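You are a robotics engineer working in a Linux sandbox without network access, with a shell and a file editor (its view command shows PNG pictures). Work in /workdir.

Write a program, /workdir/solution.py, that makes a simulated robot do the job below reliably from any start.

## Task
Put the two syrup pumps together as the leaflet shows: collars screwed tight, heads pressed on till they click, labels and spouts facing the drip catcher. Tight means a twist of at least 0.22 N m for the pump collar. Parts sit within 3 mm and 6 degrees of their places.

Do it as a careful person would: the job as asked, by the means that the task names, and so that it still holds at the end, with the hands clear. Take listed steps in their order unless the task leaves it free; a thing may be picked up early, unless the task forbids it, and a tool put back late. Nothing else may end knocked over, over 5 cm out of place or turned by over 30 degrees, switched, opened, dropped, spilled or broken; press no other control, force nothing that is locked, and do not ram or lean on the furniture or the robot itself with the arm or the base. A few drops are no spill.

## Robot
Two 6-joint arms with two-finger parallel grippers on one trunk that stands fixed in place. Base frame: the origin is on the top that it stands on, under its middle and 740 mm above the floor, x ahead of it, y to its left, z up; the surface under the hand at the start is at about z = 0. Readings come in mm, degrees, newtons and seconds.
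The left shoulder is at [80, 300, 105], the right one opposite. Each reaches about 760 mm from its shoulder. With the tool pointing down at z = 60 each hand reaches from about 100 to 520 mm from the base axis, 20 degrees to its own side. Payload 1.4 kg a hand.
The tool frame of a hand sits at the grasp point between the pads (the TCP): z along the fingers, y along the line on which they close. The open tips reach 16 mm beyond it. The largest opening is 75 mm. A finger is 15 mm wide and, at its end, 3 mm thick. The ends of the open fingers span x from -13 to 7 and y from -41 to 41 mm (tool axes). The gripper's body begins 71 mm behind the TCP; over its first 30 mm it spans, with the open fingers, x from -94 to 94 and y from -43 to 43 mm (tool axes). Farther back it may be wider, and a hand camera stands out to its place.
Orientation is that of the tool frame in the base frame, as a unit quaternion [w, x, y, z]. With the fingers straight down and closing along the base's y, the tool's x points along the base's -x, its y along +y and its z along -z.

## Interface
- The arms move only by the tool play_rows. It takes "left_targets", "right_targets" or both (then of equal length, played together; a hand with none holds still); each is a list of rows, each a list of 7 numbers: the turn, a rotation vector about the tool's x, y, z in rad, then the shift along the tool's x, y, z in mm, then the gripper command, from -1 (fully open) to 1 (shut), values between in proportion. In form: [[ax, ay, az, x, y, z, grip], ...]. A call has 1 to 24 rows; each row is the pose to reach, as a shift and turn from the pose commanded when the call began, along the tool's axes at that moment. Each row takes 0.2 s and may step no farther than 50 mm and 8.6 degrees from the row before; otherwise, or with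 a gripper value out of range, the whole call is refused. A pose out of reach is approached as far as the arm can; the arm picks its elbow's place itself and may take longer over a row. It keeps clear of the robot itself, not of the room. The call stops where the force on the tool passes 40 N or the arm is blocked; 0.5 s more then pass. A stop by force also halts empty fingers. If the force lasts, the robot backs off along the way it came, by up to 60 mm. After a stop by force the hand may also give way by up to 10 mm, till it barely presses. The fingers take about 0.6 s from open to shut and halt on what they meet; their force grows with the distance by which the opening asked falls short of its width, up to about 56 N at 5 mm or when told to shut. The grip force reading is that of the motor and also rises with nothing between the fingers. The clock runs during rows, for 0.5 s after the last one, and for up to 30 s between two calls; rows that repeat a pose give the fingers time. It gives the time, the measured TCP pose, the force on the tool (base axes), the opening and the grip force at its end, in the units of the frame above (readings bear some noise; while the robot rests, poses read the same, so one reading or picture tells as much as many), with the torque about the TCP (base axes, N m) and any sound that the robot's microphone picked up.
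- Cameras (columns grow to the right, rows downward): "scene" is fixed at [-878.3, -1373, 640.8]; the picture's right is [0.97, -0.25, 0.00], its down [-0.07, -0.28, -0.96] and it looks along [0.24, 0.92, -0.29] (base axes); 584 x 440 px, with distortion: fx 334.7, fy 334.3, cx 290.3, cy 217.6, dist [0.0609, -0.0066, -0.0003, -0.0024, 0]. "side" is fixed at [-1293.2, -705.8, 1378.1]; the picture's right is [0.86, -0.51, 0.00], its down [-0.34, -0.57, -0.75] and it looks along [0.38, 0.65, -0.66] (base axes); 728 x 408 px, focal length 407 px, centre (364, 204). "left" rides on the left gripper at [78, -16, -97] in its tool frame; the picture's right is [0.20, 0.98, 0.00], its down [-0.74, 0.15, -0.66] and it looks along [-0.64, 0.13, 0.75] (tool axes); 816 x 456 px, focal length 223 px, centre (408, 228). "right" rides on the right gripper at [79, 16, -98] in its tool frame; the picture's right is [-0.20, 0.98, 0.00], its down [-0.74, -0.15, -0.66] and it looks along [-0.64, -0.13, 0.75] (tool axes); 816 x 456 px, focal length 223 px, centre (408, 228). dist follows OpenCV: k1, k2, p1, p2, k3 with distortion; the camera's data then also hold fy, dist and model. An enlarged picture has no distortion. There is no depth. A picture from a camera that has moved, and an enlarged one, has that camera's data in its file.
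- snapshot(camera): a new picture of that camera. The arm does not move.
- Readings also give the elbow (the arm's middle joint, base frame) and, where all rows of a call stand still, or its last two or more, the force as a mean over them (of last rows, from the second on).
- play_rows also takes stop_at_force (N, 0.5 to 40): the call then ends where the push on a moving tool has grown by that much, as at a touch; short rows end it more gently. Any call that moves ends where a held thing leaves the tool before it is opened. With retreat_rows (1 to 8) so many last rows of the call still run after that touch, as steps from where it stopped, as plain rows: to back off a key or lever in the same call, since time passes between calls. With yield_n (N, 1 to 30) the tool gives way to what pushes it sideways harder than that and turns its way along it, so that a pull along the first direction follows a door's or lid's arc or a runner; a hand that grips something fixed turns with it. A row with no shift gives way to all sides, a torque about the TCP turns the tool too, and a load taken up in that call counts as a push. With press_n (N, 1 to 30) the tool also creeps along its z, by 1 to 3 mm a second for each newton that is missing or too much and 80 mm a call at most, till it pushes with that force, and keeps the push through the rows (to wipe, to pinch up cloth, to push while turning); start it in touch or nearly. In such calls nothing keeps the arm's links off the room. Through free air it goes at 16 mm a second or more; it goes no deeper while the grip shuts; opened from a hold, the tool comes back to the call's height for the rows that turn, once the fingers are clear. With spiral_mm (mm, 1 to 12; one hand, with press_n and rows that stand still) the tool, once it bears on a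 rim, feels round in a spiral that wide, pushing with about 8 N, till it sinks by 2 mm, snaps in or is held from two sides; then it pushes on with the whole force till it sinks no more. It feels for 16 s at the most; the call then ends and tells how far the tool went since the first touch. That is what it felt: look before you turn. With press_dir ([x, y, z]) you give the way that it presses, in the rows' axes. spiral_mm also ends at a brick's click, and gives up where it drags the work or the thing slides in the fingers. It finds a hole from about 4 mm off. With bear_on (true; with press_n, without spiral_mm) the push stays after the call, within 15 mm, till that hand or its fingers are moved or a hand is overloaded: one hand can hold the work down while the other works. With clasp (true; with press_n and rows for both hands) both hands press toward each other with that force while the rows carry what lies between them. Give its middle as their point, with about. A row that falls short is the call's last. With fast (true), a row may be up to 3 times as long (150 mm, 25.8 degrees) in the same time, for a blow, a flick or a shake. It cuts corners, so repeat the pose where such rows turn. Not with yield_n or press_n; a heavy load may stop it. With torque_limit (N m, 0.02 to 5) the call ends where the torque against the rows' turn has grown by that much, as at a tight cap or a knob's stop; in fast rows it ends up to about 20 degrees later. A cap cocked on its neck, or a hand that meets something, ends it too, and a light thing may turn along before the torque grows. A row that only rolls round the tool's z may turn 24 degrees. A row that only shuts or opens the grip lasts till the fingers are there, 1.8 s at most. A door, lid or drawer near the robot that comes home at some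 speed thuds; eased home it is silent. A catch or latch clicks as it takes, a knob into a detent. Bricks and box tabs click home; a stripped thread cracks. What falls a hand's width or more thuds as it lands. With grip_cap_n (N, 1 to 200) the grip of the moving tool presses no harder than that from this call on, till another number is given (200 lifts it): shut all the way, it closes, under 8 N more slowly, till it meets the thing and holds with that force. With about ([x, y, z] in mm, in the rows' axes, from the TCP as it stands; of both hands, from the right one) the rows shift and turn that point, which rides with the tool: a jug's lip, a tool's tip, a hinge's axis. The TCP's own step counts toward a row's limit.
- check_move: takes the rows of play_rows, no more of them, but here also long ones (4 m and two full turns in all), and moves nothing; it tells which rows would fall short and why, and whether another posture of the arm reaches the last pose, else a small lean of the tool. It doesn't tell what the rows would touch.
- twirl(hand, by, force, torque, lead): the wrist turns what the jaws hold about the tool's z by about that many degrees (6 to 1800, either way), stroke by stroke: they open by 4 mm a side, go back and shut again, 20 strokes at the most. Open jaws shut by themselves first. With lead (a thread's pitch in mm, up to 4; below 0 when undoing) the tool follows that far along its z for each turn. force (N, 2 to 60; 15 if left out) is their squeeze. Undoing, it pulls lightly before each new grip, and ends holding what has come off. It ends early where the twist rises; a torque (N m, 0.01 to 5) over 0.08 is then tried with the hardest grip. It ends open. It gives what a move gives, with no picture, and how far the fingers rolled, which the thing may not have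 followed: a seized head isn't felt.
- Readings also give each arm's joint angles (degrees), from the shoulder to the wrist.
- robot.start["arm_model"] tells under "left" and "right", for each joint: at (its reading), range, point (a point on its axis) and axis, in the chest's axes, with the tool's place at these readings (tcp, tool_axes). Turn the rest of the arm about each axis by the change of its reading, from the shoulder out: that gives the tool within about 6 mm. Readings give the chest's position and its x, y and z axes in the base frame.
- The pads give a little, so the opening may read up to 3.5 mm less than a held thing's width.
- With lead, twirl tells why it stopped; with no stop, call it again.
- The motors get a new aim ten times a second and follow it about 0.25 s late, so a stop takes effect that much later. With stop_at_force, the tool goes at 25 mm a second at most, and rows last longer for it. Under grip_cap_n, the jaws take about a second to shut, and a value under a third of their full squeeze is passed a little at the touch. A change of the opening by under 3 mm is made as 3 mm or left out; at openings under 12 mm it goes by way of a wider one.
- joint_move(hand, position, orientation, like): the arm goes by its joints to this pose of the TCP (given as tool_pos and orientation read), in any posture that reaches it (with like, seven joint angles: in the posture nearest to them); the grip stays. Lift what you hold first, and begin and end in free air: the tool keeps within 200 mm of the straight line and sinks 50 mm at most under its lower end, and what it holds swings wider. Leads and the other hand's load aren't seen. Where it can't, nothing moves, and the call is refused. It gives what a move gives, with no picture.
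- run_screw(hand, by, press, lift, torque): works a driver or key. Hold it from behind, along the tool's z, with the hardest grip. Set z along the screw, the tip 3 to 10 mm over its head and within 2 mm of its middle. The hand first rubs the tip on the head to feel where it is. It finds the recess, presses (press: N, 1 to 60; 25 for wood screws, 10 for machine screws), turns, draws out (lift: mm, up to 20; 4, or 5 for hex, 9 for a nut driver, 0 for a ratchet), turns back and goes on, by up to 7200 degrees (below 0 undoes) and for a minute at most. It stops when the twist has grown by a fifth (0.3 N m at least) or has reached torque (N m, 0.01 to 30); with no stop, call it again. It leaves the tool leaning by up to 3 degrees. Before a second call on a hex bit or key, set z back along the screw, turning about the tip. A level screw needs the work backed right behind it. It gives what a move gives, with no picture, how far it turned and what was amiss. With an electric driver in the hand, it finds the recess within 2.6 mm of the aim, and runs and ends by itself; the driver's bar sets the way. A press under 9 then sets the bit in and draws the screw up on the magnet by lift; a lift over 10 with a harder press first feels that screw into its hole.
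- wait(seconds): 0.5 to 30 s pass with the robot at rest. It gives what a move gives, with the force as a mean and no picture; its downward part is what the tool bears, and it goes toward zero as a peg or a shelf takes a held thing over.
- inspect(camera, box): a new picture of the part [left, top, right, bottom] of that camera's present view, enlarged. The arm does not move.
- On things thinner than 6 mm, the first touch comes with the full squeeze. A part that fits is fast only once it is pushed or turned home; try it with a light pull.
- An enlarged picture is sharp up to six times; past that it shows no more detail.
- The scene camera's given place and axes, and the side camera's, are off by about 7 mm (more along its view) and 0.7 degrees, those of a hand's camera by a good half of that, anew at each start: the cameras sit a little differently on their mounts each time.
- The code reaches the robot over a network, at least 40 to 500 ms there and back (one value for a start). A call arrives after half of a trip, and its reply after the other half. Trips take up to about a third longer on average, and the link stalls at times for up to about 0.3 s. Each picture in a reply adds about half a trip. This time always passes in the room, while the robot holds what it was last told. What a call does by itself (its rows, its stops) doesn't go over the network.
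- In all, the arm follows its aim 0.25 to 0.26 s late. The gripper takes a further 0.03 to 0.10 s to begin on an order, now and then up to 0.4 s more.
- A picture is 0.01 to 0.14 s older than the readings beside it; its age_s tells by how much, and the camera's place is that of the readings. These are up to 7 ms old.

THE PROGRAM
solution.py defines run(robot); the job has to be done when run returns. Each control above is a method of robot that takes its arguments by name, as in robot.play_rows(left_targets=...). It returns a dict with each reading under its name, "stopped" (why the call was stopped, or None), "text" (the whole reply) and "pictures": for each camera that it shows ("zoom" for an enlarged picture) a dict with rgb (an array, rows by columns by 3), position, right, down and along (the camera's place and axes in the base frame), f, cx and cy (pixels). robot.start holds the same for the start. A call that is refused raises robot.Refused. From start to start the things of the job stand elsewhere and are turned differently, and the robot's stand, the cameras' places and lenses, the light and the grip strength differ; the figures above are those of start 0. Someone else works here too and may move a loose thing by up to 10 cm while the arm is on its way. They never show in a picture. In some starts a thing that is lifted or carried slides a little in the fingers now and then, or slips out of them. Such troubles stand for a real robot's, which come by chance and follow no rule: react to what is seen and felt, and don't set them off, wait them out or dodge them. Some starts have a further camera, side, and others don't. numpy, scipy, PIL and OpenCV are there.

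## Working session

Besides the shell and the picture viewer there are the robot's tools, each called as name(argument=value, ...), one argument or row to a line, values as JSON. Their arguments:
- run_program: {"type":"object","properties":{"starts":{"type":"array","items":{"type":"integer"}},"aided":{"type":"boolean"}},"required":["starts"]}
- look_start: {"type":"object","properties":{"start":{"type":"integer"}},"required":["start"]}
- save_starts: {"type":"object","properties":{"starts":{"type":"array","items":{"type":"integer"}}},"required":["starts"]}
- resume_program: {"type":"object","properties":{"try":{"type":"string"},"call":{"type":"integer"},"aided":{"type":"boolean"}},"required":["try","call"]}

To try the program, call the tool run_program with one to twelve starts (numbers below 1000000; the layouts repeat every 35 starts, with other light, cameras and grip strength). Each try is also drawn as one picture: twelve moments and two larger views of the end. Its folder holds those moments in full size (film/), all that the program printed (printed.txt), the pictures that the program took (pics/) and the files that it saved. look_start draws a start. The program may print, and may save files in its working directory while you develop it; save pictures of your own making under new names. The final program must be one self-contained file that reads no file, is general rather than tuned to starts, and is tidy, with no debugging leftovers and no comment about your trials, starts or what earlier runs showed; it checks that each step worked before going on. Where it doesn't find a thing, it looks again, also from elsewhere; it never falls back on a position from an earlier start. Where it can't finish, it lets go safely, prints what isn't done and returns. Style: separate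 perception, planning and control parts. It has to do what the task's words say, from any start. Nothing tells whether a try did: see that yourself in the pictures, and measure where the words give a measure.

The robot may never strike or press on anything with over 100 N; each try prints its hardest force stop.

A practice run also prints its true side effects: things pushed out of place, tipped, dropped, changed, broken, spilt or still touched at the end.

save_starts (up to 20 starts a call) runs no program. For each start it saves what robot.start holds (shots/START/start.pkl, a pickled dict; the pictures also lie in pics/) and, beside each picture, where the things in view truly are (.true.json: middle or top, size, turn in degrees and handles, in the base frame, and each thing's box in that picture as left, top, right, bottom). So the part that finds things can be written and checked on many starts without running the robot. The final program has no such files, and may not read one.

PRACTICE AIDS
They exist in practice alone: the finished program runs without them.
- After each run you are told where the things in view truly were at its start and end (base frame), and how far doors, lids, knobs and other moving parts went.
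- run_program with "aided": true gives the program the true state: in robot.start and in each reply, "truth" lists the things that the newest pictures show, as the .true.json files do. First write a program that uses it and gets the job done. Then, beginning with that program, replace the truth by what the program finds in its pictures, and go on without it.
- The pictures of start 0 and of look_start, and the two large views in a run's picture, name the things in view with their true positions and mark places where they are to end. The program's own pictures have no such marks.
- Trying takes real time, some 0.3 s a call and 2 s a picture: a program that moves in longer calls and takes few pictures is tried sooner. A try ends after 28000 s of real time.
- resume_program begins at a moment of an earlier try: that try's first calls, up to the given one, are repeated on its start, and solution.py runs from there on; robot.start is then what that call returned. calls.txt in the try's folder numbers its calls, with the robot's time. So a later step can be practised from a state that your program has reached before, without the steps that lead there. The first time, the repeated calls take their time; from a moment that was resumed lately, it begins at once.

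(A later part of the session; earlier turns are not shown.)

```bash
cd /workdir && cat src/g_paths.py src/h_grasps.py
```

```text
# ======================================================================================
# Planning: clearance and paths
# ======================================================================================

CRUISE_HEIGHT, PATH_MARGIN = 155.0, 18.0
JOINT_WEIGHTS = np.array([1.0, 1.0, 1.0, 0.6, 0.5, 0.4])


@lru_cache(maxsize=None)
def hand_points(opening):
    """Points that cover the hand, in the tool frame, and the room to leave around each."""
    fingers = np.vstack([apply(body.pose, FINGER.solids[0].surface(9.0)) for body in finger_bodies(np.eye(4), opening)])
    tips = np.vstack([apply(body.pose, FINGER.solids[0].surface(4.0)) for body in finger_bodies(np.eye(4), opening)])
    points = np.vstack([tips[tips[:, 2] > -2], fingers[fingers[:, 2] <= -2], PALM.surface[::4], HAND_CAMERA.surface[::6]])
    return points, np.clip(-points[:, 2] / 20 - 1, 0, 5)


@dataclass
class Space:
    """Where one arm may move, with its jaws at some opening and perhaps a load (posed in the tool frame)."""
    model: ArmModel
    obstacles: list
    opening: float
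    load: Body = None
    floor: float = 0.0
    keep_level: bool = False

    def postures(self, tools):
        """Joint readings for the tool poses; NaN where the arm can't take them with some reserve."""
        joints = self.model.motor_angles(tools)
        return np.where((joint_margin(joints) > 1.5)[..., None] & (joints[..., 2:3] > 24), joints, np.nan)

    @cached_property
    def _points(self):
        """Points that cover the hand with its load, in the tool frame, and the room to leave around each."""
        points, room = hand_points(round(self.opening))
        carried = apply(self.load.pose, self.load.shape.surface[::3]) if self.load else np.zeros((0, 3))
        return np.vstack([points, carried]), np.concatenate([room, np.zeros(len(carried))])

    def _parts(self, joints):
        """The hand with its load, and the links, each as points per posture and the room they need."""
        points, room = self._points
        tools, pivots = self.model.tool(joints), arm_frames(self.model.hand, joints)[0]
        links = [(pivots[:, k] + (pivots[:, k + 1] - pivots[:, k]) * share, LINK_RADII[k - 1])
                 for k, shares in ((1, (0.6, 0.8, 1.0)), (2, (0.2, 0.4, 0.6, 0.8)), (3, (0, 0.5, 1))) for share in shares]
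        return [(points @ tools[:, :3, :3].transpose(0, 2, 1) + tools[:, None, :3, 3], room),
                (np.stack([link[0] for link in links], 1), np.array([link[1] for link in links]))]

    def _own_clearance(self, joints):
        """How far the hand and its load keep from their own upper arm, and the wrist from the arm's first axis."""
        pivots, _, tools = arm_frames(self.model.hand, joints)
        foot, shoulder, elbow, _, wrist, _ = np.moveaxis(pivots[:, :, None], 1, 0)
        points = self._points[0][(self._points[0][:, 0] < 20) | (self._points[0][:, 2] > -80)][::3]
        points = np.vstack([points, (87, -16 * SIDE[self.model.hand], -114)])
        offsets, way = points @ tools[:, :3, :3].transpose(0, 2, 1) + tools[:, None, :3, 3] - shoulder, unit(elbow - shoulder)
        along = np.clip((offsets * way).sum(-1, keepdims=True), 0, UPPER_ARM)
        return np.minimum(norm(offsets - along * way).min(1) - 60, ((wrist - foot) * unit(shoulder - foot)).sum((1, 2)) - 40)

    def survey(self, joints, enough=25.0):
        """For postures (N, 6): the least distance to anything, up to enough, and the lowest height."""
        parts = self._parts(joints)
        lowest = np.min([(points[..., 2] - room).min(1) for points, room in parts], 0)
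        least = np.minimum(np.minimum(lowest - self.floor, enough), self._own_clearance(joints))
        for points, room in parts:
            low, high = points.min(1) - room.max() - enough, points.max(1) + room.max() + enough
            for body in self.obstacles:
                body_low, body_high = body.bounds
                rows = np.flatnonzero(((low < body_high) & (high > body_low)).all(1))
                reach = (room + enough)[:, None]
                row, column = np.nonzero(((points[rows] > body_low - reach) & (points[rows] < body_high + reach)).all(-1))
                if len(row):
                    np.minimum.at(least, rows[row], body.distance(points[rows[row], column]) - room[column])
        return least, lowest

    def clearance(self, joints, enough=25.0):
        """Least distance to anything for postures of any batch shape; -99 where there is no posture."""
        valid = np.isfinite(joints).all(-1)
        least = np.full(valid.shape, -99.0)
        if valid.any():
            least[valid] = self.survey(joints[valid], enough)[0]
        return least

    def _levelled(self, joints, level_tool):
        """The postures changed so that the load is as upright as at the given tool pose."""
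        tools = self.model.tool(joints)
        leaning = tools[:, :3, :3] @ level_tool[2, :3]
        righting = Rotation.from_rotvec(unit(np.cross(leaning, UP)) * np.arccos(np.clip(leaning[:, 2:], -1, 1)))
        return self.model.motor_angles(pose(righting.as_matrix() @ tools[:, :3, :3], tools[:, :3, 3]))

    def _leg(self, start, end):
        """Postures on the direct way between two."""
        path = np.linspace(start, end, int(np.abs((end - start) * JOINT_WEIGHTS).max() / 2.2) + 3)
        if self.keep_level:
            path[1:-1] = self._levelled(path[1:-1], self.model.tool(start))
        return path

    def _stops(self, start, goal, count):
        """Postures to pass through: straight up and back from both ends, and scattered above the way between."""
        share = np.clip(RANDOM.uniform(-0.2, 1.2, (count, 1)), 0, 1)
        stops = start + (goal - start) * share + RANDOM.normal(size=(count, 6)) * RANDOM.uniform(0, 30, (count, 1))
        stops[:, 1] -= RANDOM.uniform(0, 45, count)
        if self.keep_level:
            stops = self._levelled(stops, self.model.tool(start))
        exits = [moved(tool @ shift(z=-back * way), (0, 0, up * way)) for tool in self.model.tool(np.array([start, goal]))
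                 for back, up in ((0, 1), (0.6, 0.6), (1, 0)) for way in (30, 70, 120, 180)]
        stops = np.vstack([self.model.motor_angles(np.array(exits)), stops])
        return stops[(joint_margin(stops) > 3) & (stops[:, 2] > 20)]

    def _rule(self, ends, margin, height):
        """A test for postures that keep the margin and the height, as far as the way's two ends allow."""
        places, (end_least, end_lowest) = self.model.tool(ends)[:, :3, 3], self.survey(ends)

        def allowed(joints):
            least, lowest = self.survey(joints)
            gone = norm(self.model.tool(joints)[:, None, :3, 3] - places)
            return ((least >= np.minimum((end_least - 1.5 + 0.12 * gone).min(1), margin))
                    & (lowest >= np.minimum((end_lowest - 30 + 0.6 * gone).min(1), height)))
        return allowed

    def _search(self, stops, allowed):
        """A short path of allowed legs from the first stop to the second, or None."""
        @lru_cache(maxsize=None)
        def passable(first, second):
            leg = self._leg(stops[first], stops[second])
            return joint_margin(leg[1:-1]).min() > 0.5 and np.abs(np.diff(leg, axis=0)).max() < 12 and allowed(leg).all()

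        lengths = norm((stops[:, None] - stops) * JOINT_WEIGHTS)
        lengths += lengths ** 2 / 40 + 2
        for _ in range(60):
            onward, chain = dijkstra(lengths, indices=1, return_predecessors=True)[1], [0]
            while chain[-1] > 1 or len(chain) == 1:
                chain.append(onward[chain[-1]])
            if chain[-1] < 0:
                return None
            blocked = [leg for leg in zip(chain, chain[1:]) if not passable(*leg)]
            for first, second in blocked:
                lengths[first, second] = lengths[second, first] = 0
            if not blocked:
                path = [stops[0]]
                while len(chain) > 1:
                    skip = next(k for k in range(len(chain) - 1, 0, -1) if passable(chain[0], chain[k]))
                    path, chain = [*path, *self._leg(stops[chain[0]], stops[chain[skip]])[1:]], chain[skip:]
        return None

    def route(self, start, goal):
        """Postures that lead clear of everything from start to goal, or None."""
        ends = np.array([start, goal])
        for margin, height, count in ((PATH_MARGIN, CRUISE_HEIGHT, 120), (PATH_MARGIN, 60.0, 300), (8.0, 0.0, 900)):
            allowed, stops = self._rule(ends, margin, height), self._stops(start, goal, count)
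            path = self._search(ends, allowed)
            if path is None:
                path = self._search(np.vstack([ends, stops[allowed(stops)]]), allowed)
            if path is not None:
                return path
        return None
# ======================================================================================
# Planning: grasps, ways to a part's place, and places to look from
# ======================================================================================

PAD = np.array([-3.0, 0.0, 8.0])
SPARE_OPENING, APPROACH, LIFT, REGRASP_COST = 16.0, 55.0, 25.0, 3.0
ALL_ROUND, ALL_TILTS = range(0, 360, 15), range(-180, 180, 10)


@dataclass(frozen=True)
class Hold:
    """A place on a part where the pads may close, in the part's frame.

    The pads' middle is at least at height, and the fingertips reach down to lowest at most. The hand
    comes from any of the turns about the part's z, tilted from that axis by any of the tilts.
    """
    width: float
    height: float
    lowest: float
    turns: tuple = ALL_ROUND
    tilts: tuple = ALL_TILTS
    offsets: tuple = (0,)
    cost: float = 0.0
    for_fitting: bool = True


JAR_HOLDS = [Hold(56, 98, 0, (0, 90, 180, 270), range(-30, 100, 10)),
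             Hold(32.2, 0, 121, tilts=range(-30, 100, 10), cost=1.2)]
HOLDS = {
    "catcher": [Hold(53.2, 8, 3.5, (0, 180), range(-30, 50, 10), (-40, -20, 0, 20, 40))],
    "brown jar": JAR_HOLDS,
    "honey jar": JAR_HOLDS,
    "barrel": [Hold(32.4, 119.5, 0, tilts=range(-180, 180, 5), offsets=(0, -4)),
               *(Hold(22, height, 0, offsets=(0, -4), cost=1.0, for_fitting=False) for height in (68, 80, 95))],
    "spring": [Hold(14, 0, 14, offsets=(0, -4, -8))],
    "plunger": [Hold(8, 0, 50, offsets=(0, -4, -8))],
    "collar": [Hold(42, 16, 10)],
    "head": [Hold(28, 20, 11, range(0, 360, 10))],
}


@dataclass(frozen=True, eq=False)
class Grasp:
    """A tool pose in a part's frame. Grasps of one family differ only by the part's symmetry."""
    pose: np.ndarray
    hold: Hold
    family: int
    cost: float


def grasp_pose(height, azimuth, tilt, offset=0.0):
    """The tool pose that puts the pads' middle on a point of a part's x-z plane."""
    return pose(turn(2, azimuth)) @ shift(offset, 0, height) @ pose(turn(1, -np.asarray(tilt)) @ TOOL_DOWN) @ shift(*-PAD)


def tip_depth(tilt):
    """How far the fingertips reach below the pads' middle."""
    return 10 * abs(np.sin(np.radians(tilt))) + 8 * np.cos(np.radians(tilt))


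def symmetry(kind):
    """The turn about its z after which a part serves alike; 0 if any turn will do."""
    return 360 if kind in JARS else LOOKS[kind].period


def alike_grasps(kind, grasp):
    return [replace(grasp, pose=pose(turn(2, angle)) @ grasp.pose) for angle in np.arange(0, 360, symmetry(kind) or 7.5)]


@lru_cache(maxsize=None)
def grasps_of(kind):
    """All grasps of a kind in which the hand touches the part with its pads alone."""
    period, families, grasps = symmetry(kind), {}, []
    for hold in HOLDS[kind]:
        shut, room = hand_points(round(hold.width + 1))
        wide = hand_points(round(hold.width + SPARE_OPENING))[0]
        points = np.vstack([shut] + [wide - (0, 0, back) for back in (0, 12, 24)])
        for azimuth, tilt, offset in itertools.product(hold.turns, hold.tilts, hold.offsets):
            frame = grasp_pose(max(hold.height, hold.lowest + tip_depth(tilt)), azimuth, tilt, offset)
            if (SHAPES[kind].distance(apply(frame, points)) - np.tile(room, 4) * (points[:, 2] < -70)).min() > -0.3:
                family = families.setdefault((hold, tilt, offset, period and azimuth % period), len(families))
                grasps.append(Grasp(frame, hold, family, hold.cost + abs(offset) / 60))
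    return grasps


@dataclass
class Place:
    """Where a part is to rest.

    It is brought down from rise above that and let go at drop above it, by jaws that open by spare.
    """
    pose: np.ndarray
    drop: float = 0.0
    rise: float = LIFT
    final: bool = False
    spare: float = SPARE_OPENING


@dataclass
class Move:
    """One carrying of a part: with which hand and grasp, and to which place."""
    hand: str
    grasp: Grasp
    place: Place


def posture_cost(hand, joints):
    """How unwelcome postures are: near a joint's end, stretched, in the wrist's dead point or loose at the shoulder."""
    slack = 1 - ramp(np.abs(gravity_torques(hand, np.nan_to_num(joints))[..., 1]), 0.6, 1.5)
    return (3 * (1 - ramp(joint_margin(joints), 2, 14)) ** 2 + 2 * (1 - ramp(joints[..., 2], 24, 50)) ** 2
            + 3 * ramp(np.abs(joints[..., 4] - 90), 50, 88) ** 2 + 0.5 * slack)


def crowding_cost(space, joints):
    """How unwelcome postures (N, stations, 6) are for their nearness to things and to the table."""
    least, lowest = (values.reshape(joints.shape[:2]).min(1) for values in space.survey(joints.reshape(-1, 6), 12.0))
    cost = 4 * (1 - ramp(least, 0, 12)) ** 2 + 2 * (1 - ramp(lowest, 1, 4)) ** 2
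    return np.where((least > 0.8) & (lowest > 1.0), cost, np.inf)


def station_costs(space, stations):
    """How unwelcome sequences (N, stations) of tool poses are; infinite where one can't be followed."""
    joints, costs = space.postures(stations), np.full(len(stations), np.inf)
    smooth = np.abs(joints - joints[:, :1]).max((1, 2)) < 50
    if smooth.any():
        costs[smooth] = posture_cost(space.model.hand, joints[smooth]).max(1) + crowding_cost(space, joints[smooth])
    return costs


def hidden_from(eyes, point, occluders):
    """Which eyes can't see a point."""
    probes = point + (eyes[:, None] - point) * np.linspace(0.1, 1, 24)[:, None]
    near = [other for other in occluders if norm(other.middle - point) < other.shape.radius + 300]
    return np.any([np.zeros(len(eyes), bool)] + [other.distance(probes).min(1) < 1 for other in near], 0)


class Planner:
    """Chooses how to bring one thing to its place, by way of free spots on the table if need be."""

    def __init__(self, scene, models, thing, grasps=None):
        self.scene, self.models, self.thing = scene, models, thing
        self.grasps, self.obstacles = grasps or grasps_of(thing.kind), scene.obstacles(thing)
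        self.frames = np.array([grasp.pose for grasp in self.grasps])
        self.families = np.array([grasp.family for grasp in self.grasps])
        self.widths = np.array([grasp.hold.width for grasp in self.grasps])

    def costs(self, place, hand):
        """For each grasp: the cost of gripping, or letting go of, the thing at a place."""
        tools = moved(place.pose @ self.frames, (0, 0, place.drop))
        stations = np.stack([tools, tools @ shift(z=-APPROACH / 2), tools @ shift(z=-APPROACH),
                             moved(tools, (0, 0, place.rise - place.drop))], 1)
        usable = (np.abs(tools[:, 2, 1]) < 0.27) & (tools[:, 2, 2] < 0.3) & (joint_margin(joint_angles(hand, tools)) > -3)
        usable &= [grasp.hold.for_fitting or not place.final for grasp in self.grasps]
        costs = np.full(len(tools), np.inf)
        for width in np.unique(self.widths[usable]):
            space = Space(self.models[hand], self.obstacles, width + place.spare, floor=-99.0)
            index = np.flatnonzero(usable & (self.widths == width))
            costs[index] = station_costs(space, stations[index])
        index = np.flatnonzero(np.isfinite(costs))
        if not place.final:
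            eyes = (stations[index, 2] @ CAMERA_MOUNT[hand])[:, :3, 3]
            occluders = [other for other in self.scene.others(self.thing) if other.kind != "drainer"]
            costs[index] += 2.0 * hidden_from(eyes, apply(place.pose, self.thing.shape.middle), occluders)
        return costs + 3 * np.abs(tools[:, 2, 1]) + 0.4 * (1 + tools[:, 2, 2])

    def _dislike(self, hand, shunned):
        """For each grasp: an added cost for being like those of some moves that went wrong."""
        gaps = [norm(difference(self.frames, move.grasp.pose)) for move in shunned if move.hand == hand]
        return sum(4 * np.exp(-(gap / 30) ** 2) for gap in gaps)

    def _options(self, place, shunned=()):
        """For each hand and family: the least cost at a place, and the grasp that has it."""
        least = np.full((2, self.families.max() + 1), np.inf)
        which = np.zeros(least.shape, int)
        for row, hand in enumerate(HANDS):
            costs = self.costs(place, hand) + [grasp.cost / 2 for grasp in self.grasps] + self._dislike(hand, shunned)
            for index in np.argsort(-costs):
                least[row, self.families[index]], which[row, self.families[index]] = costs[index], index
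        return least, which

    def free_spots(self, turning):
        """Resting places for the thing with room around them, in no order."""
        kind, (low, high) = self.thing.kind, self.scene.extent
        for _ in range(3000):
            tilt = RANDOM.choice(LOOKS[kind].tilts) if turning else LOOKS[kind].tilts[0]
            body = Body(self.thing.shape, resting(kind, tilt, *RANDOM.uniform(low, high), RANDOM.uniform(0, 360)))
            points = apply(body.pose, body.shape.surface[::4])
            if all(other.distance(points).min() > 24 for other in self.obstacles
                   if norm(other.middle - body.middle) < other.shape.radius + body.shape.radius + 24):
                yield Place(body.pose)

    def best_tool(self, place, hand):
        """Of the planner's grasps, the tool pose that suits a place best, or None."""
        costs = self.costs(place, hand)
        return place.pose @ self.frames[np.argmin(costs)] if np.isfinite(costs).any() else None

    def _move(self, start, end, place):
        total = start[0] + end[0]
        row, family = np.unravel_index(np.argmin(total), total.shape)
        taken, left = self.grasps[start[1][row, family]], self.grasps[end[1][row, family]]
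        return total.min(), Move(HANDS[row], taken, replace(place, pose=place.pose @ left.pose @ inverse(taken.pose)))

    def next_move(self, goal, shunned):
        """The first move of the cheapest way to the goal, or None. The like of shunned moves is avoided."""
        sunk = min(apply(self.thing.pose, self.thing.shape.surface)[:, 2].min(), 0.0)
        start, end = self._options(Place(moved(self.thing.pose, (0, 0, -sunk))), shunned), self._options(goal)
        best, stops = self._move(start, end, goal), []
        if not (np.isfinite(start[0]).any() and np.isfinite(end[0]).any()):
            return None
        overturned = self.thing.kind != "barrel" and lean_of(self.thing.pose) > 30
        for count, spot in enumerate(self.free_spots(overturned)):
            if best[0] < start[0].min() + end[0].min() + REGRASP_COST + count / 12 or count > 150:
                break
            options = self._options(spot)
            (before, move), after = self._move(start, options, spot), (options[0] + end[0]).min()
            ways = [(before + after + REGRASP_COST, move)]
            for other_before, other_move, other_options, other_after in stops:
                between = (options[0] + other_options[0]).min() + 2 * REGRASP_COST
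                ways += [(before + between + other_after, move), (other_before + between + after, other_move)]
            best = min([best] + ways, key=lambda way: way[0])
            stops.append((before, move, options, after))
        return best[1] if np.isfinite(best[0]) else None

    def can_carry(self, move, in_the_way):
        """Whether there is a way from where the thing rests to the place of a move."""
        space = Space(self.models[move.hand], self.obstacles + in_the_way, move.grasp.hold.width,
                      Body(self.thing.shape, inverse(move.grasp.pose)), keep_level=self.thing.kind in JARS)
        ends = np.array([moved(self.thing.pose, (0, 0, LIFT)), moved(move.place.pose, (0, 0, move.place.rise))])
        joints = space.model.motor_angles(ends @ move.grasp.pose)
        return np.isfinite(joints).all() and space.route(*joints) is not None


def longest_stroke(models, obstacles, collar, hands):
    """For turning a collar clockwise: the hand, its first grasp and the angle that it can sweep from there."""
    hold, azimuths, options = HOLDS["collar"][0], np.arange(0, 360, 6), []
    for hand, tilt in itertools.product(hands, range(-20, 80, 10)):
        grasps = grasp_pose(max(hold.height, hold.lowest + tip_depth(tilt)), azimuths, tilt)
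        tools = collar.pose @ grasps
        space = Space(models[hand], obstacles, hold.width + SPARE_OPENING)
        costs = station_costs(space, np.stack([tools, tools @ shift(z=-APPROACH)], 1))
        joints = space.postures(tools)
        for first in np.flatnonzero(np.isfinite(costs)):
            for count in range(3, 24):
                swept = (first - np.arange(count + 1)) % len(azimuths)
                if not np.abs(np.diff(joints[swept], axis=0)).max() < 20:
                    break
                options.append((costs[swept].max() + 40 / count, hand, grasps[first], 6.0 * count))
    best = min(options, key=lambda option: option[0], default=(np.inf,))
    return best[1:] if np.isfinite(best[0]) else None


def best_shove(scene, models, thing, start, length):
    """For pushing a thing along the y of a frame with the shut fingertips: the hand and its first tool pose."""
    tools = np.array([start @ grasp_pose(tip_depth(tilt), azimuth, tilt)
                      for azimuth in ALL_ROUND for tilt in range(-30, 70, 10)])
    before = np.stack([tools, tools @ shift(z=-APPROACH), moved(tools, (0, 0, LIFT))], 1)
    pushing = np.stack([tools, moved(tools, start[:3, 1] * length)], 1)
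    costs = np.array([station_costs(Space(models[hand], scene.obstacles(), 0.0), before)
                      + station_costs(Space(models[hand], scene.obstacles(thing), 0.0), pushing) for hand in HANDS])
    costs += 0.8 * (1 + tools[:, 2, 2]) + 2 * (1 - np.abs(tools[:, :3, 1] @ start[:3, 1]))
    row, index = np.unravel_index(np.argmin(costs), costs.shape)
    return (HANDS[row], tools[index]) if np.isfinite(costs[row, index]) else None


def viewpoints(space, start, point, occluders, facing=None, distance=200.0, elevations=(20, 70)):
    """Postures from which the camera shows a point, the most convenient first.

    facing is a level direction from the point toward the camera, if that matters.
    """
    count, hand = 1500, space.model.hand
    azimuth = RANDOM.uniform(0, 360, count) if facing is None else (
        np.degrees(np.arctan2(facing[1], facing[0])) + RANDOM.uniform(-60, 60, count))
    sight = (turn(2, azimuth) @ turn(1, -90 - RANDOM.uniform(*elevations, count)) @ turn(2, RANDOM.uniform(0, 360, count)))
    off_middle = turn(1, RANDOM.uniform(-25, 25, count)) @ turn(0, -RANDOM.uniform(14, 26, count))
    cameras = pose(sight @ off_middle, point - sight[..., 2] * distance * RANDOM.uniform(0.85, 1.3, (count, 1)))
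    joints = space.postures(cameras @ inverse(space.model.mount()))
    keep = np.flatnonzero(np.isfinite(joints).all(1))
    keep = keep[~hidden_from(cameras[keep, :3, 3], point, occluders)]
    keep = keep[space.clearance(joints[keep]) > 20]
    costs = posture_cost(hand, joints[keep]) + np.abs(joints[keep] - start).max(1) / 80
    if facing is not None:
        costs += 4 * (1 + unit(sight[keep, :2, 2]) @ facing[:2])
    return [(costs[k], joints[keep[k]]) for k in np.argsort(costs)[:6]]
```

```bash
cd /workdir && cat src/k_arm.py src/l_rig.py
```

```text
# ======================================================================================
# Control: moving an arm and taking pictures
# ======================================================================================


class Setback(Exception):
    """A step didn't go as planned; the text says how."""


class Mislaid(Setback):
    """A thing isn't where it was taken to be."""

    def __init__(self, thing, text):
        super().__init__(text)
        self.thing = thing


class Arm:
    """One arm: its latest readings, what it holds, and motions given as true poses of the tool.

    aim is the pose last commanded. The joints are soft, so fine motions command them a little
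    beyond their goal (lead), and how far they stay behind their aim tells how hard they press.
    """

    def __init__(self, robot, model):
        self.robot, self.model, self.hand = robot, model, model.hand
        self.grip, self.play, self.joints, self.lead = -1.0, 0.0, None, np.zeros(6)
        self.held, self.load, self.hold, self.heard = None, None, None, ""
        self._read(robot.start)
        self.aim = self.reading

    def _read(self, reply, passed=()):
        w, x, y, z = reply[f"{self.hand}_orientation"]
        self.reading = pose(Rotation.from_quat([x, y, z, w]).as_matrix(), reply[f"{self.hand}_tool_pos"])
        before, self.joints = self.joints, joint_angles(self.hand, self.reading)
        if not np.isfinite(self.joints).all():
            self.joints = np.delete(reply[f"{self.hand}_joint angles"], 2)
        if before is not None:
            for swing in np.diff([before[0], *passed, self.joints[0]]):
                self.play = float(np.clip(self.play - swing / 0.12, -1, 1))
        self.opening = reply[f"{self.hand}_opening"]
        self.heard += " ".join(sound for sound in ("click", "crack") if sound in reply["text"].lower())
        if self.held:
            self.held.pose = self.tool @ self.load

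    @property
    def tool(self):
        return self.model.tool(self.joints, self.play)

    @property
    def eye(self):
        return apply(self.tool, self.model.mount()[:3, 3])

    def bodies(self):
        return arm_bodies(self.hand, self.joints, self.tool, self.opening)

    def _strain(self, point, unknowns):
        """Those parts of the wrench at a point of the tool that best explain how far the joints stay behind."""
        lag = np.nan_to_num(joint_angles(self.hand, self.aim) - self.joints)
        give = levers(self.hand, self.joints, point)[:, unknowns] / JOINT_STIFFNESS[:, None]
        return np.linalg.lstsq(give / JOINT_STICKING[:, None], lag / JOINT_STICKING, rcond=None)[0]

    def force(self, point=PAD):
        """The force that the tool exerts at one of its points."""
        return self._strain(point, [0, 1, 2])

    def twist(self, point=PAD):
        """The torque (N m) that the tool exerts about the vertical through one of its points."""
        return self._strain(point, [0, 1, 2, 5])[3]

    def _play(self, readings, **options):
        """Plays one call through tool poses as the motors read them."""
        steps = inverse(self.aim) @ readings
        rows = np.column_stack([np.radians(rotation_vector(steps[:, :3, :3])), steps[:, :3, 3],
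                                np.full(len(steps), self.grip)])
        reply = self.robot.play_rows(**{f"{self.hand}_targets": rows.tolist()}, **options)
        swings = joint_angles(self.hand, readings)[:, 0]
        self._read(reply, [] if reply["stopped"] else swings[np.abs(swings - swings[-1]) > 0.5])
        short = "out of reach" in reply["text"] and norm(difference(readings[-1], self.reading) * (3, 3, 3, 1, 1, 1)) > 6
        self.aim = self.reading if reply["stopped"] or short else readings[-1]
        if self.held and (self.opening < self.hold.width - 6 or "left the tool" in (reply["stopped"] or "")):
            thing, self.held = self.held, None
            raise Mislaid(thing, f"the {thing.kind} slipped out of the fingers")
        if reply["stopped"] or short:
            raise Setback(f"the {self.hand} arm was held up: {reply['stopped'] or 'a pose was out of reach'}")

    def _trace(self, path, step, rest=1):
        """Commands the postures of a path, in rows of at most step mm, and rests for some rows."""
        poses = np.concatenate([self.aim[None], tool_pose(self.hand, np.asarray(path))])
        gaps = difference(poses[1:], poses[:-1])
        effort = np.maximum(norm(gaps[:, :3]) / min(step / 2, 7.8), norm(gaps[:, 3:]) / step) + 1e-6
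        effort = np.concatenate([[0], np.cumsum(effort)])
        marks = np.linspace(0, effort[-1], int(effort[-1]) + 2)[1:]
        index = np.clip(np.searchsorted(effort, marks) - 1, 0, len(gaps) - 1)
        rows = [blend(poses[k], poses[k + 1], (mark - effort[k]) / (effort[k + 1] - effort[k]))
                for k, mark in zip(index, marks)]
        for part in np.array_split(np.array(rows + rows[-1:] * rest), (len(rows) + rest - 1) // 24 + 1):
            self._play(part)

    def follow(self, path, step=36.0):
        """Travels through free air along a path of postures."""
        self.lead = np.zeros(6)
        self._trace(path[1:], step, rest=2)

    def _postures(self, tools):
        path = self.model.motor_angles(tools, self.play)
        if joint_margin(path).min() < -0.5:
            raise Setback(f"the {self.hand} arm can't reach the pose")
        return path

    def through(self, tools, step=12.0, force=(0.0, 0.0, 0.0), point=PAD):
        """Moves through poses, and leans on the joints so that they exert a force at a point of the tool."""
        leaning = levers(self.hand, self.joints, point)[:, :3] @ force / JOINT_STIFFNESS
        self._trace(self._postures(tools) + self.lead + leaning, step, rest=2)

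    def line(self, tool, step=12.0):
        self.through(blend(self.tool, tool, np.linspace(0, 1, 7)[1:]), step)

    def steer(self, tool, gain=0.7):
        """Adds to the lead what the tool falls short of a pose."""
        self.lead = np.clip(self.lead + gain * (self._postures(tool) - self._postures(self.tool)), -2.5, 2.5)

    def level_with(self, tool):
        """A pose moved to the tool's present height."""
        return moved(tool, (0, 0, self.tool[2, 3] - tool[2, 3]))

    def miss(self, tool, point=PAD):
        """How far a point of the tool, and what is near it, is from where a pose would put it."""
        error = difference(tool @ shift(*point), self.tool @ shift(*point))
        return np.hypot(norm(error[3:]), np.radians(norm(error[:3])) * 30)

    def settle(self, tool, tolerance=1.0, point=PAD):
        """Brings the tool, in free air, as near to a pose as the joints' friction allows."""
        if self.miss(tool) > 3:
            self.line(tool)
        for _ in range(5):
            if self.miss(tool, point) < tolerance:
                break
            self.steer(tool)
            self.through(tool[None])

    def lower(self, tool, push=3.5, steered=np.inf, step=3.0, point=PAD):
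        """Lowers the tool to a pose below it, or till it presses with push; returns the height still to go.

        It is steered sideways as long as it is higher than steered above that pose.
        """
        asked = self.tool[2, 3] - tool[2, 3]
        while True:
            left = self.tool[2, 3] - tool[2, 3]
            note('  lower left %.1f asked %.1f side %s strain %s' % (left, asked, (self.tool - tool)[:2, 3], self.force(point)))
            if left < 0.4 or (-self.force(point)[2] > push and left - asked > 4) or left - asked > 6 + 3 * push:
                return left
            if left > steered:
                self.steer(self.level_with(tool))
            asked -= min(step, max(left, 1.5))
            self.through(moved(tool, (0, 0, asked))[None], step=8.0)

    def wiggle(self, radius=4.0):
        """Circles and rocks the tool a little, while it goes on pressing."""
        angles = np.linspace(0, 4 * np.pi, 17)[1:]
        sizes = radius * np.sin(angles / 4)[:, None] ** 0.5
        offsets = np.column_stack([0 * angles, 0 * angles, 0.4 * np.sin(1.5 * angles), np.cos(angles), np.sin(angles), 0 * angles])
        aims = np.array([displaced(self.aim, self.aim[:3, 3], offset) for offset in offsets * np.nan_to_num(sizes)])
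        self._play(np.concatenate([aims, [self.aim] * 2]))

    def relax(self):
        """Takes back whatever the arm presses with."""
        self.lead = np.zeros(6)
        self._trace(self.joints[None], 8.0)

    def open(self, opening):
        self.grip, self.held = max(1 - 2 * opening / FULL_OPENING, -1.0), None
        self._play(self.aim[None])

    def shut(self, force):
        self.grip = 1.0
        self._play(self.aim[None], grip_cap_n=force)

    def view(self, box=None):
        """A picture of the hand camera: the whole of it, or a box enlarged."""
        if box is None:
            picture = self.robot.snapshot(camera=self.hand)["pictures"][self.hand]
        else:
            picture = self.robot.inspect(camera=self.hand, box=[int(side) for side in box])["pictures"]["zoom"]
        axes = np.column_stack([picture["right"], picture["down"], picture["along"]])
        camera = pose(Rotation.from_matrix(axes).as_matrix(), picture["position"])
        joints = joint_angles(self.hand, camera @ inverse(CAMERA_MOUNT[self.hand]))
        return View(self.hand, np.ascontiguousarray(picture["rgb"], np.uint8), picture["f"],
                    np.array([picture["cx"], picture["cy"]]) - 0.5, joints, self.play, self.opening,
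                    self.model.camera(joints, self.play), self.model.mount())
# ======================================================================================
# Control: both arms among the things
# ======================================================================================

SURVEY_POSTURES = np.array([[20, -25, 127, 35, 37, 86], [16, -9, 110, 59, 50, 110], [-6, 23, 29, 79, 112, 111],
                            [-81, 3, 98, 76, 48, 109], [-54, -20, 87, 77, 101, -101], [3, -11, 109, 79, 133, -101],
                            [53, -2, 94, 75, 134, -96], [19, -11, 112, 73, 135, -102]], float)
PARKED = np.array([-50.0, -28.0, 75.0, 55.0, 90.0, 0.0])
UNSEEN = Body(Shape([box((420, 900), span(900), (0, 285))]), shift())
FAIR_SUPPORT, GOOD_SUPPORT = 0.42, 0.6


class Rig:
    """The two arms and the scene: travelling clear of things, and measuring where things are."""

    def __init__(self, robot):
        self.calibration, self.scene = Calibration(), Scene()
        self.models = self.calibration.models
        self.arms = {hand: Arm(robot, self.models[hand]) for hand in HANDS}

    def space(self, arm):
        obstacles = self.scene.obstacles(arm.held) + self.arms[OTHER[arm.hand]].bodies()
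        if not self.scene.things:
            return Space(arm.model, obstacles + [UNSEEN], arm.opening, floor=CRUISE_HEIGHT)
        if arm.held is None:
            return Space(arm.model, obstacles, arm.opening)
        return Space(arm.model, obstacles, arm.opening, Body(arm.held.shape, arm.load), keep_level=arm.held.kind in JARS)

    def travel(self, arm, joints):
        path = self.space(arm).route(arm.joints, joints) if np.isfinite(joints).all() else None
        if path is None:
            raise Setback(f"there is no clear way for the {arm.hand} arm")
        arm.follow(path)

    def travel_to(self, arm, tool):
        self.travel(arm, arm.model.motor_angles(tool))

    def park(self, arm):
        if np.abs(arm.joints - PARKED).max() > 5:
            self.travel(arm, PARKED)

    def parked_bodies(self, hand):
        return arm_bodies(hand, PARKED, self.models[hand].tool(PARKED), FULL_OPENING)

    def free_arm(self, hand):
        """The arm of a hand, once the other one is out of its way."""
        self.park(self.arms[OTHER[hand]])
        return self.arms[hand]

    def view(self, arm, box=None):
        view = arm.view(box)
        view.robot = ROBOT_BASE + link_bodies(arm.hand, arm.joints) + self.arms[OTHER[arm.hand]].bodies()
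        return view

    def close_up(self, arm, bodies, pad=8.0):
        """An enlarged picture of the bodies, as far as the camera has them in view."""
        points = np.vstack([apply(body.pose, body.shape.surface) for body in bodies])
        local = apply(inverse(arm.tool @ arm.model.mount()), points)
        depth = np.maximum(local[:, 2:], 20.0)
        pixels, room = local[:, :2] / depth * WIDE_FOCAL + WIDE_SIZE / 2, pad / depth * WIDE_FOCAL
        low, high = (np.clip(side, 0, WIDE_SIZE) for side in ((pixels - room).min(0), (pixels + room).max(0)))
        size = WIDE_SIZE * max(((high - low) / WIDE_SIZE).max(), 1 / 6)
        corner = np.clip((low + high - size) / 2, 0, WIDE_SIZE - size)
        return self.view(arm, np.round([*corner, *corner + size]))

    def look_at(self, point, occluders, **wishes):
        """Brings a hand's camera to where it shows a point; returns that arm, or None."""
        options = [(cost + (np.abs(arm.joints - PARKED).max() < 5) / 2, arm.hand, joints) for arm in self.arms.values()
                   for cost, joints in viewpoints(self.space(arm), arm.joints, point, occluders, **wishes)]
        for _, hand, joints in sorted(options, key=lambda option: option[0])[:4]:
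            with suppress(Setback):
                self.travel(self.free_arm(hand), joints)
                return self.arms[hand]
        return None

    def sweep(self):
        """Wide views of the whole table, from both hands."""
        views = []
        for arm in self.arms.values():
            for posture in SURVEY_POSTURES:
                if not self.scene.things or self.space(arm).clearance(posture[None])[0] > PATH_MARGIN:
                    with suppress(Setback):
                        self.travel(arm, posture)
                        views.append(self.view(arm))
            self.park(arm)
        return views

    def survey(self):
        """Looks over the table with both hands, calibrates the arms by it and finds the things."""
        for hand, arm in self.arms.items():
            arm.line(pose(turn(1, -25) @ TOOL_DOWN, (340, 300 * SIDE[hand], 235)), 30.0)
        views, kinds = self.sweep(), list(LOOKS)
        for view in views:
            self.calibration.add(view)
        miss = self.calibration.solve()
        self.scene.take_stock(kinds[:3], views)
        self.scene.take_stock(kinds[3:6], views)
        levels = [self.scene.table_level([view for view in views if view.hand == hand]) for hand in HANDS]
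        note('calibration %.2f levels %s' % (miss, levels))
        for hand, level in zip(HANDS, levels):
            self.calibration.lower(hand, level)
        for thing in self.scene.things:
            thing.pose = moved(thing.pose, (0, 0, -thing.pose[2, 3]))
        self.scene.take_stock(kinds[1:], views)
        self.scene.map_the_rest(views)
        return views

    def fit(self, arm, thing, spread=3.0, height=2.0, lean=None, views=None):
        """The best fit of a resting thing to a close-up, near where it is taken to be."""
        views = views or [self.close_up(arm, [thing], 6 + 2 * spread)]
        lean = lean or (2.0 if thing.kind in ("barrel", "plunger") else 0.4)
        fits = []
        for looseness in (1, 2.5):
            motions = loose_freedom(thing, spread * looseness, height * looseness ** 0.5, lean * looseness)
            fits.append(fit_pose(thing, motions, views, self.scene.others(thing)))
            note('measure', thing, fits[-1], views, self.scene.others(thing))
            if fits[0].support > GOOD_SUPPORT:
                break
        return max(fits, key=lambda fit: fit.support + 0.03 * (fit is fits[0]))

    def measure(self, arm, thing, *wishes, **named):
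        """Measures anew where a resting thing is; tells whether the pictures bear that out."""
        fit = self.fit(arm, thing, *wishes, **named)
        shown = fit.support > FAIR_SUPPORT and fit.seen > 20
        if shown:
            self.scene.move(thing, fit.pose)
        return shown

    def measure_held(self, arm):
        """Measures how the held thing sits between the fingers; tells whether the picture bears that out."""
        thing, fits = arm.held, []
        views = [self.close_up(arm, [thing], 12.0)]
        for looseness in (1.0, 4.0):
            motions = freedom([1.0, 2.5 * looseness, 1.0], [1.2 * looseness, 0.6, 1.2 * looseness], arm.tool[:3, :3])
            fits.append(fit_pose(thing, motions, views, self.scene.others(thing), apply(arm.tool, PAD)))
            note('held', thing, fits[-1], views, self.scene.others(thing), arm.tool)
            if fits[0].support > GOOD_SUPPORT:
                break
        fit = max(fits, key=lambda fit: fit.support + 0.03 * (fit is fits[0]))
        if fit.support > FAIR_SUPPORT:
            thing.pose, arm.load = fit.pose, inverse(arm.tool) @ fit.pose
        return fit.support > FAIR_SUPPORT

    def read_label(self, jar, views):
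        """Turns a jar's frame so that its label is on the -y side, with further looks where the views leave doubt."""
        views = list(views)
        for _ in range(4):
            votes = label_votes(jar, views, self.scene.others(jar))
            side, margin = label_side(votes)
            note('label %s %d %.2f %s' % (jar.kind, side, margin, votes.T.ravel()))
            if margin > 0.3 and votes[side, 1] > 0.3:
                break
            for wanted in np.argsort(votes[:, 0] - 2 * votes[:, 1]):
                frame = jar.pose @ pose(turn(2, 90 * wanted))
                arm = self.look_at(apply(frame, LABEL[:4].mean(0)), self.scene.things, facing=-frame[:3, 1],
                                   elevations=(10, 55))
                if arm:
                    views.append(self.view(arm))
                    break
        jar.pose = jar.pose @ pose(turn(2, 90 * label_side(label_votes(jar, views, self.scene.others(jar)))[0]))
```

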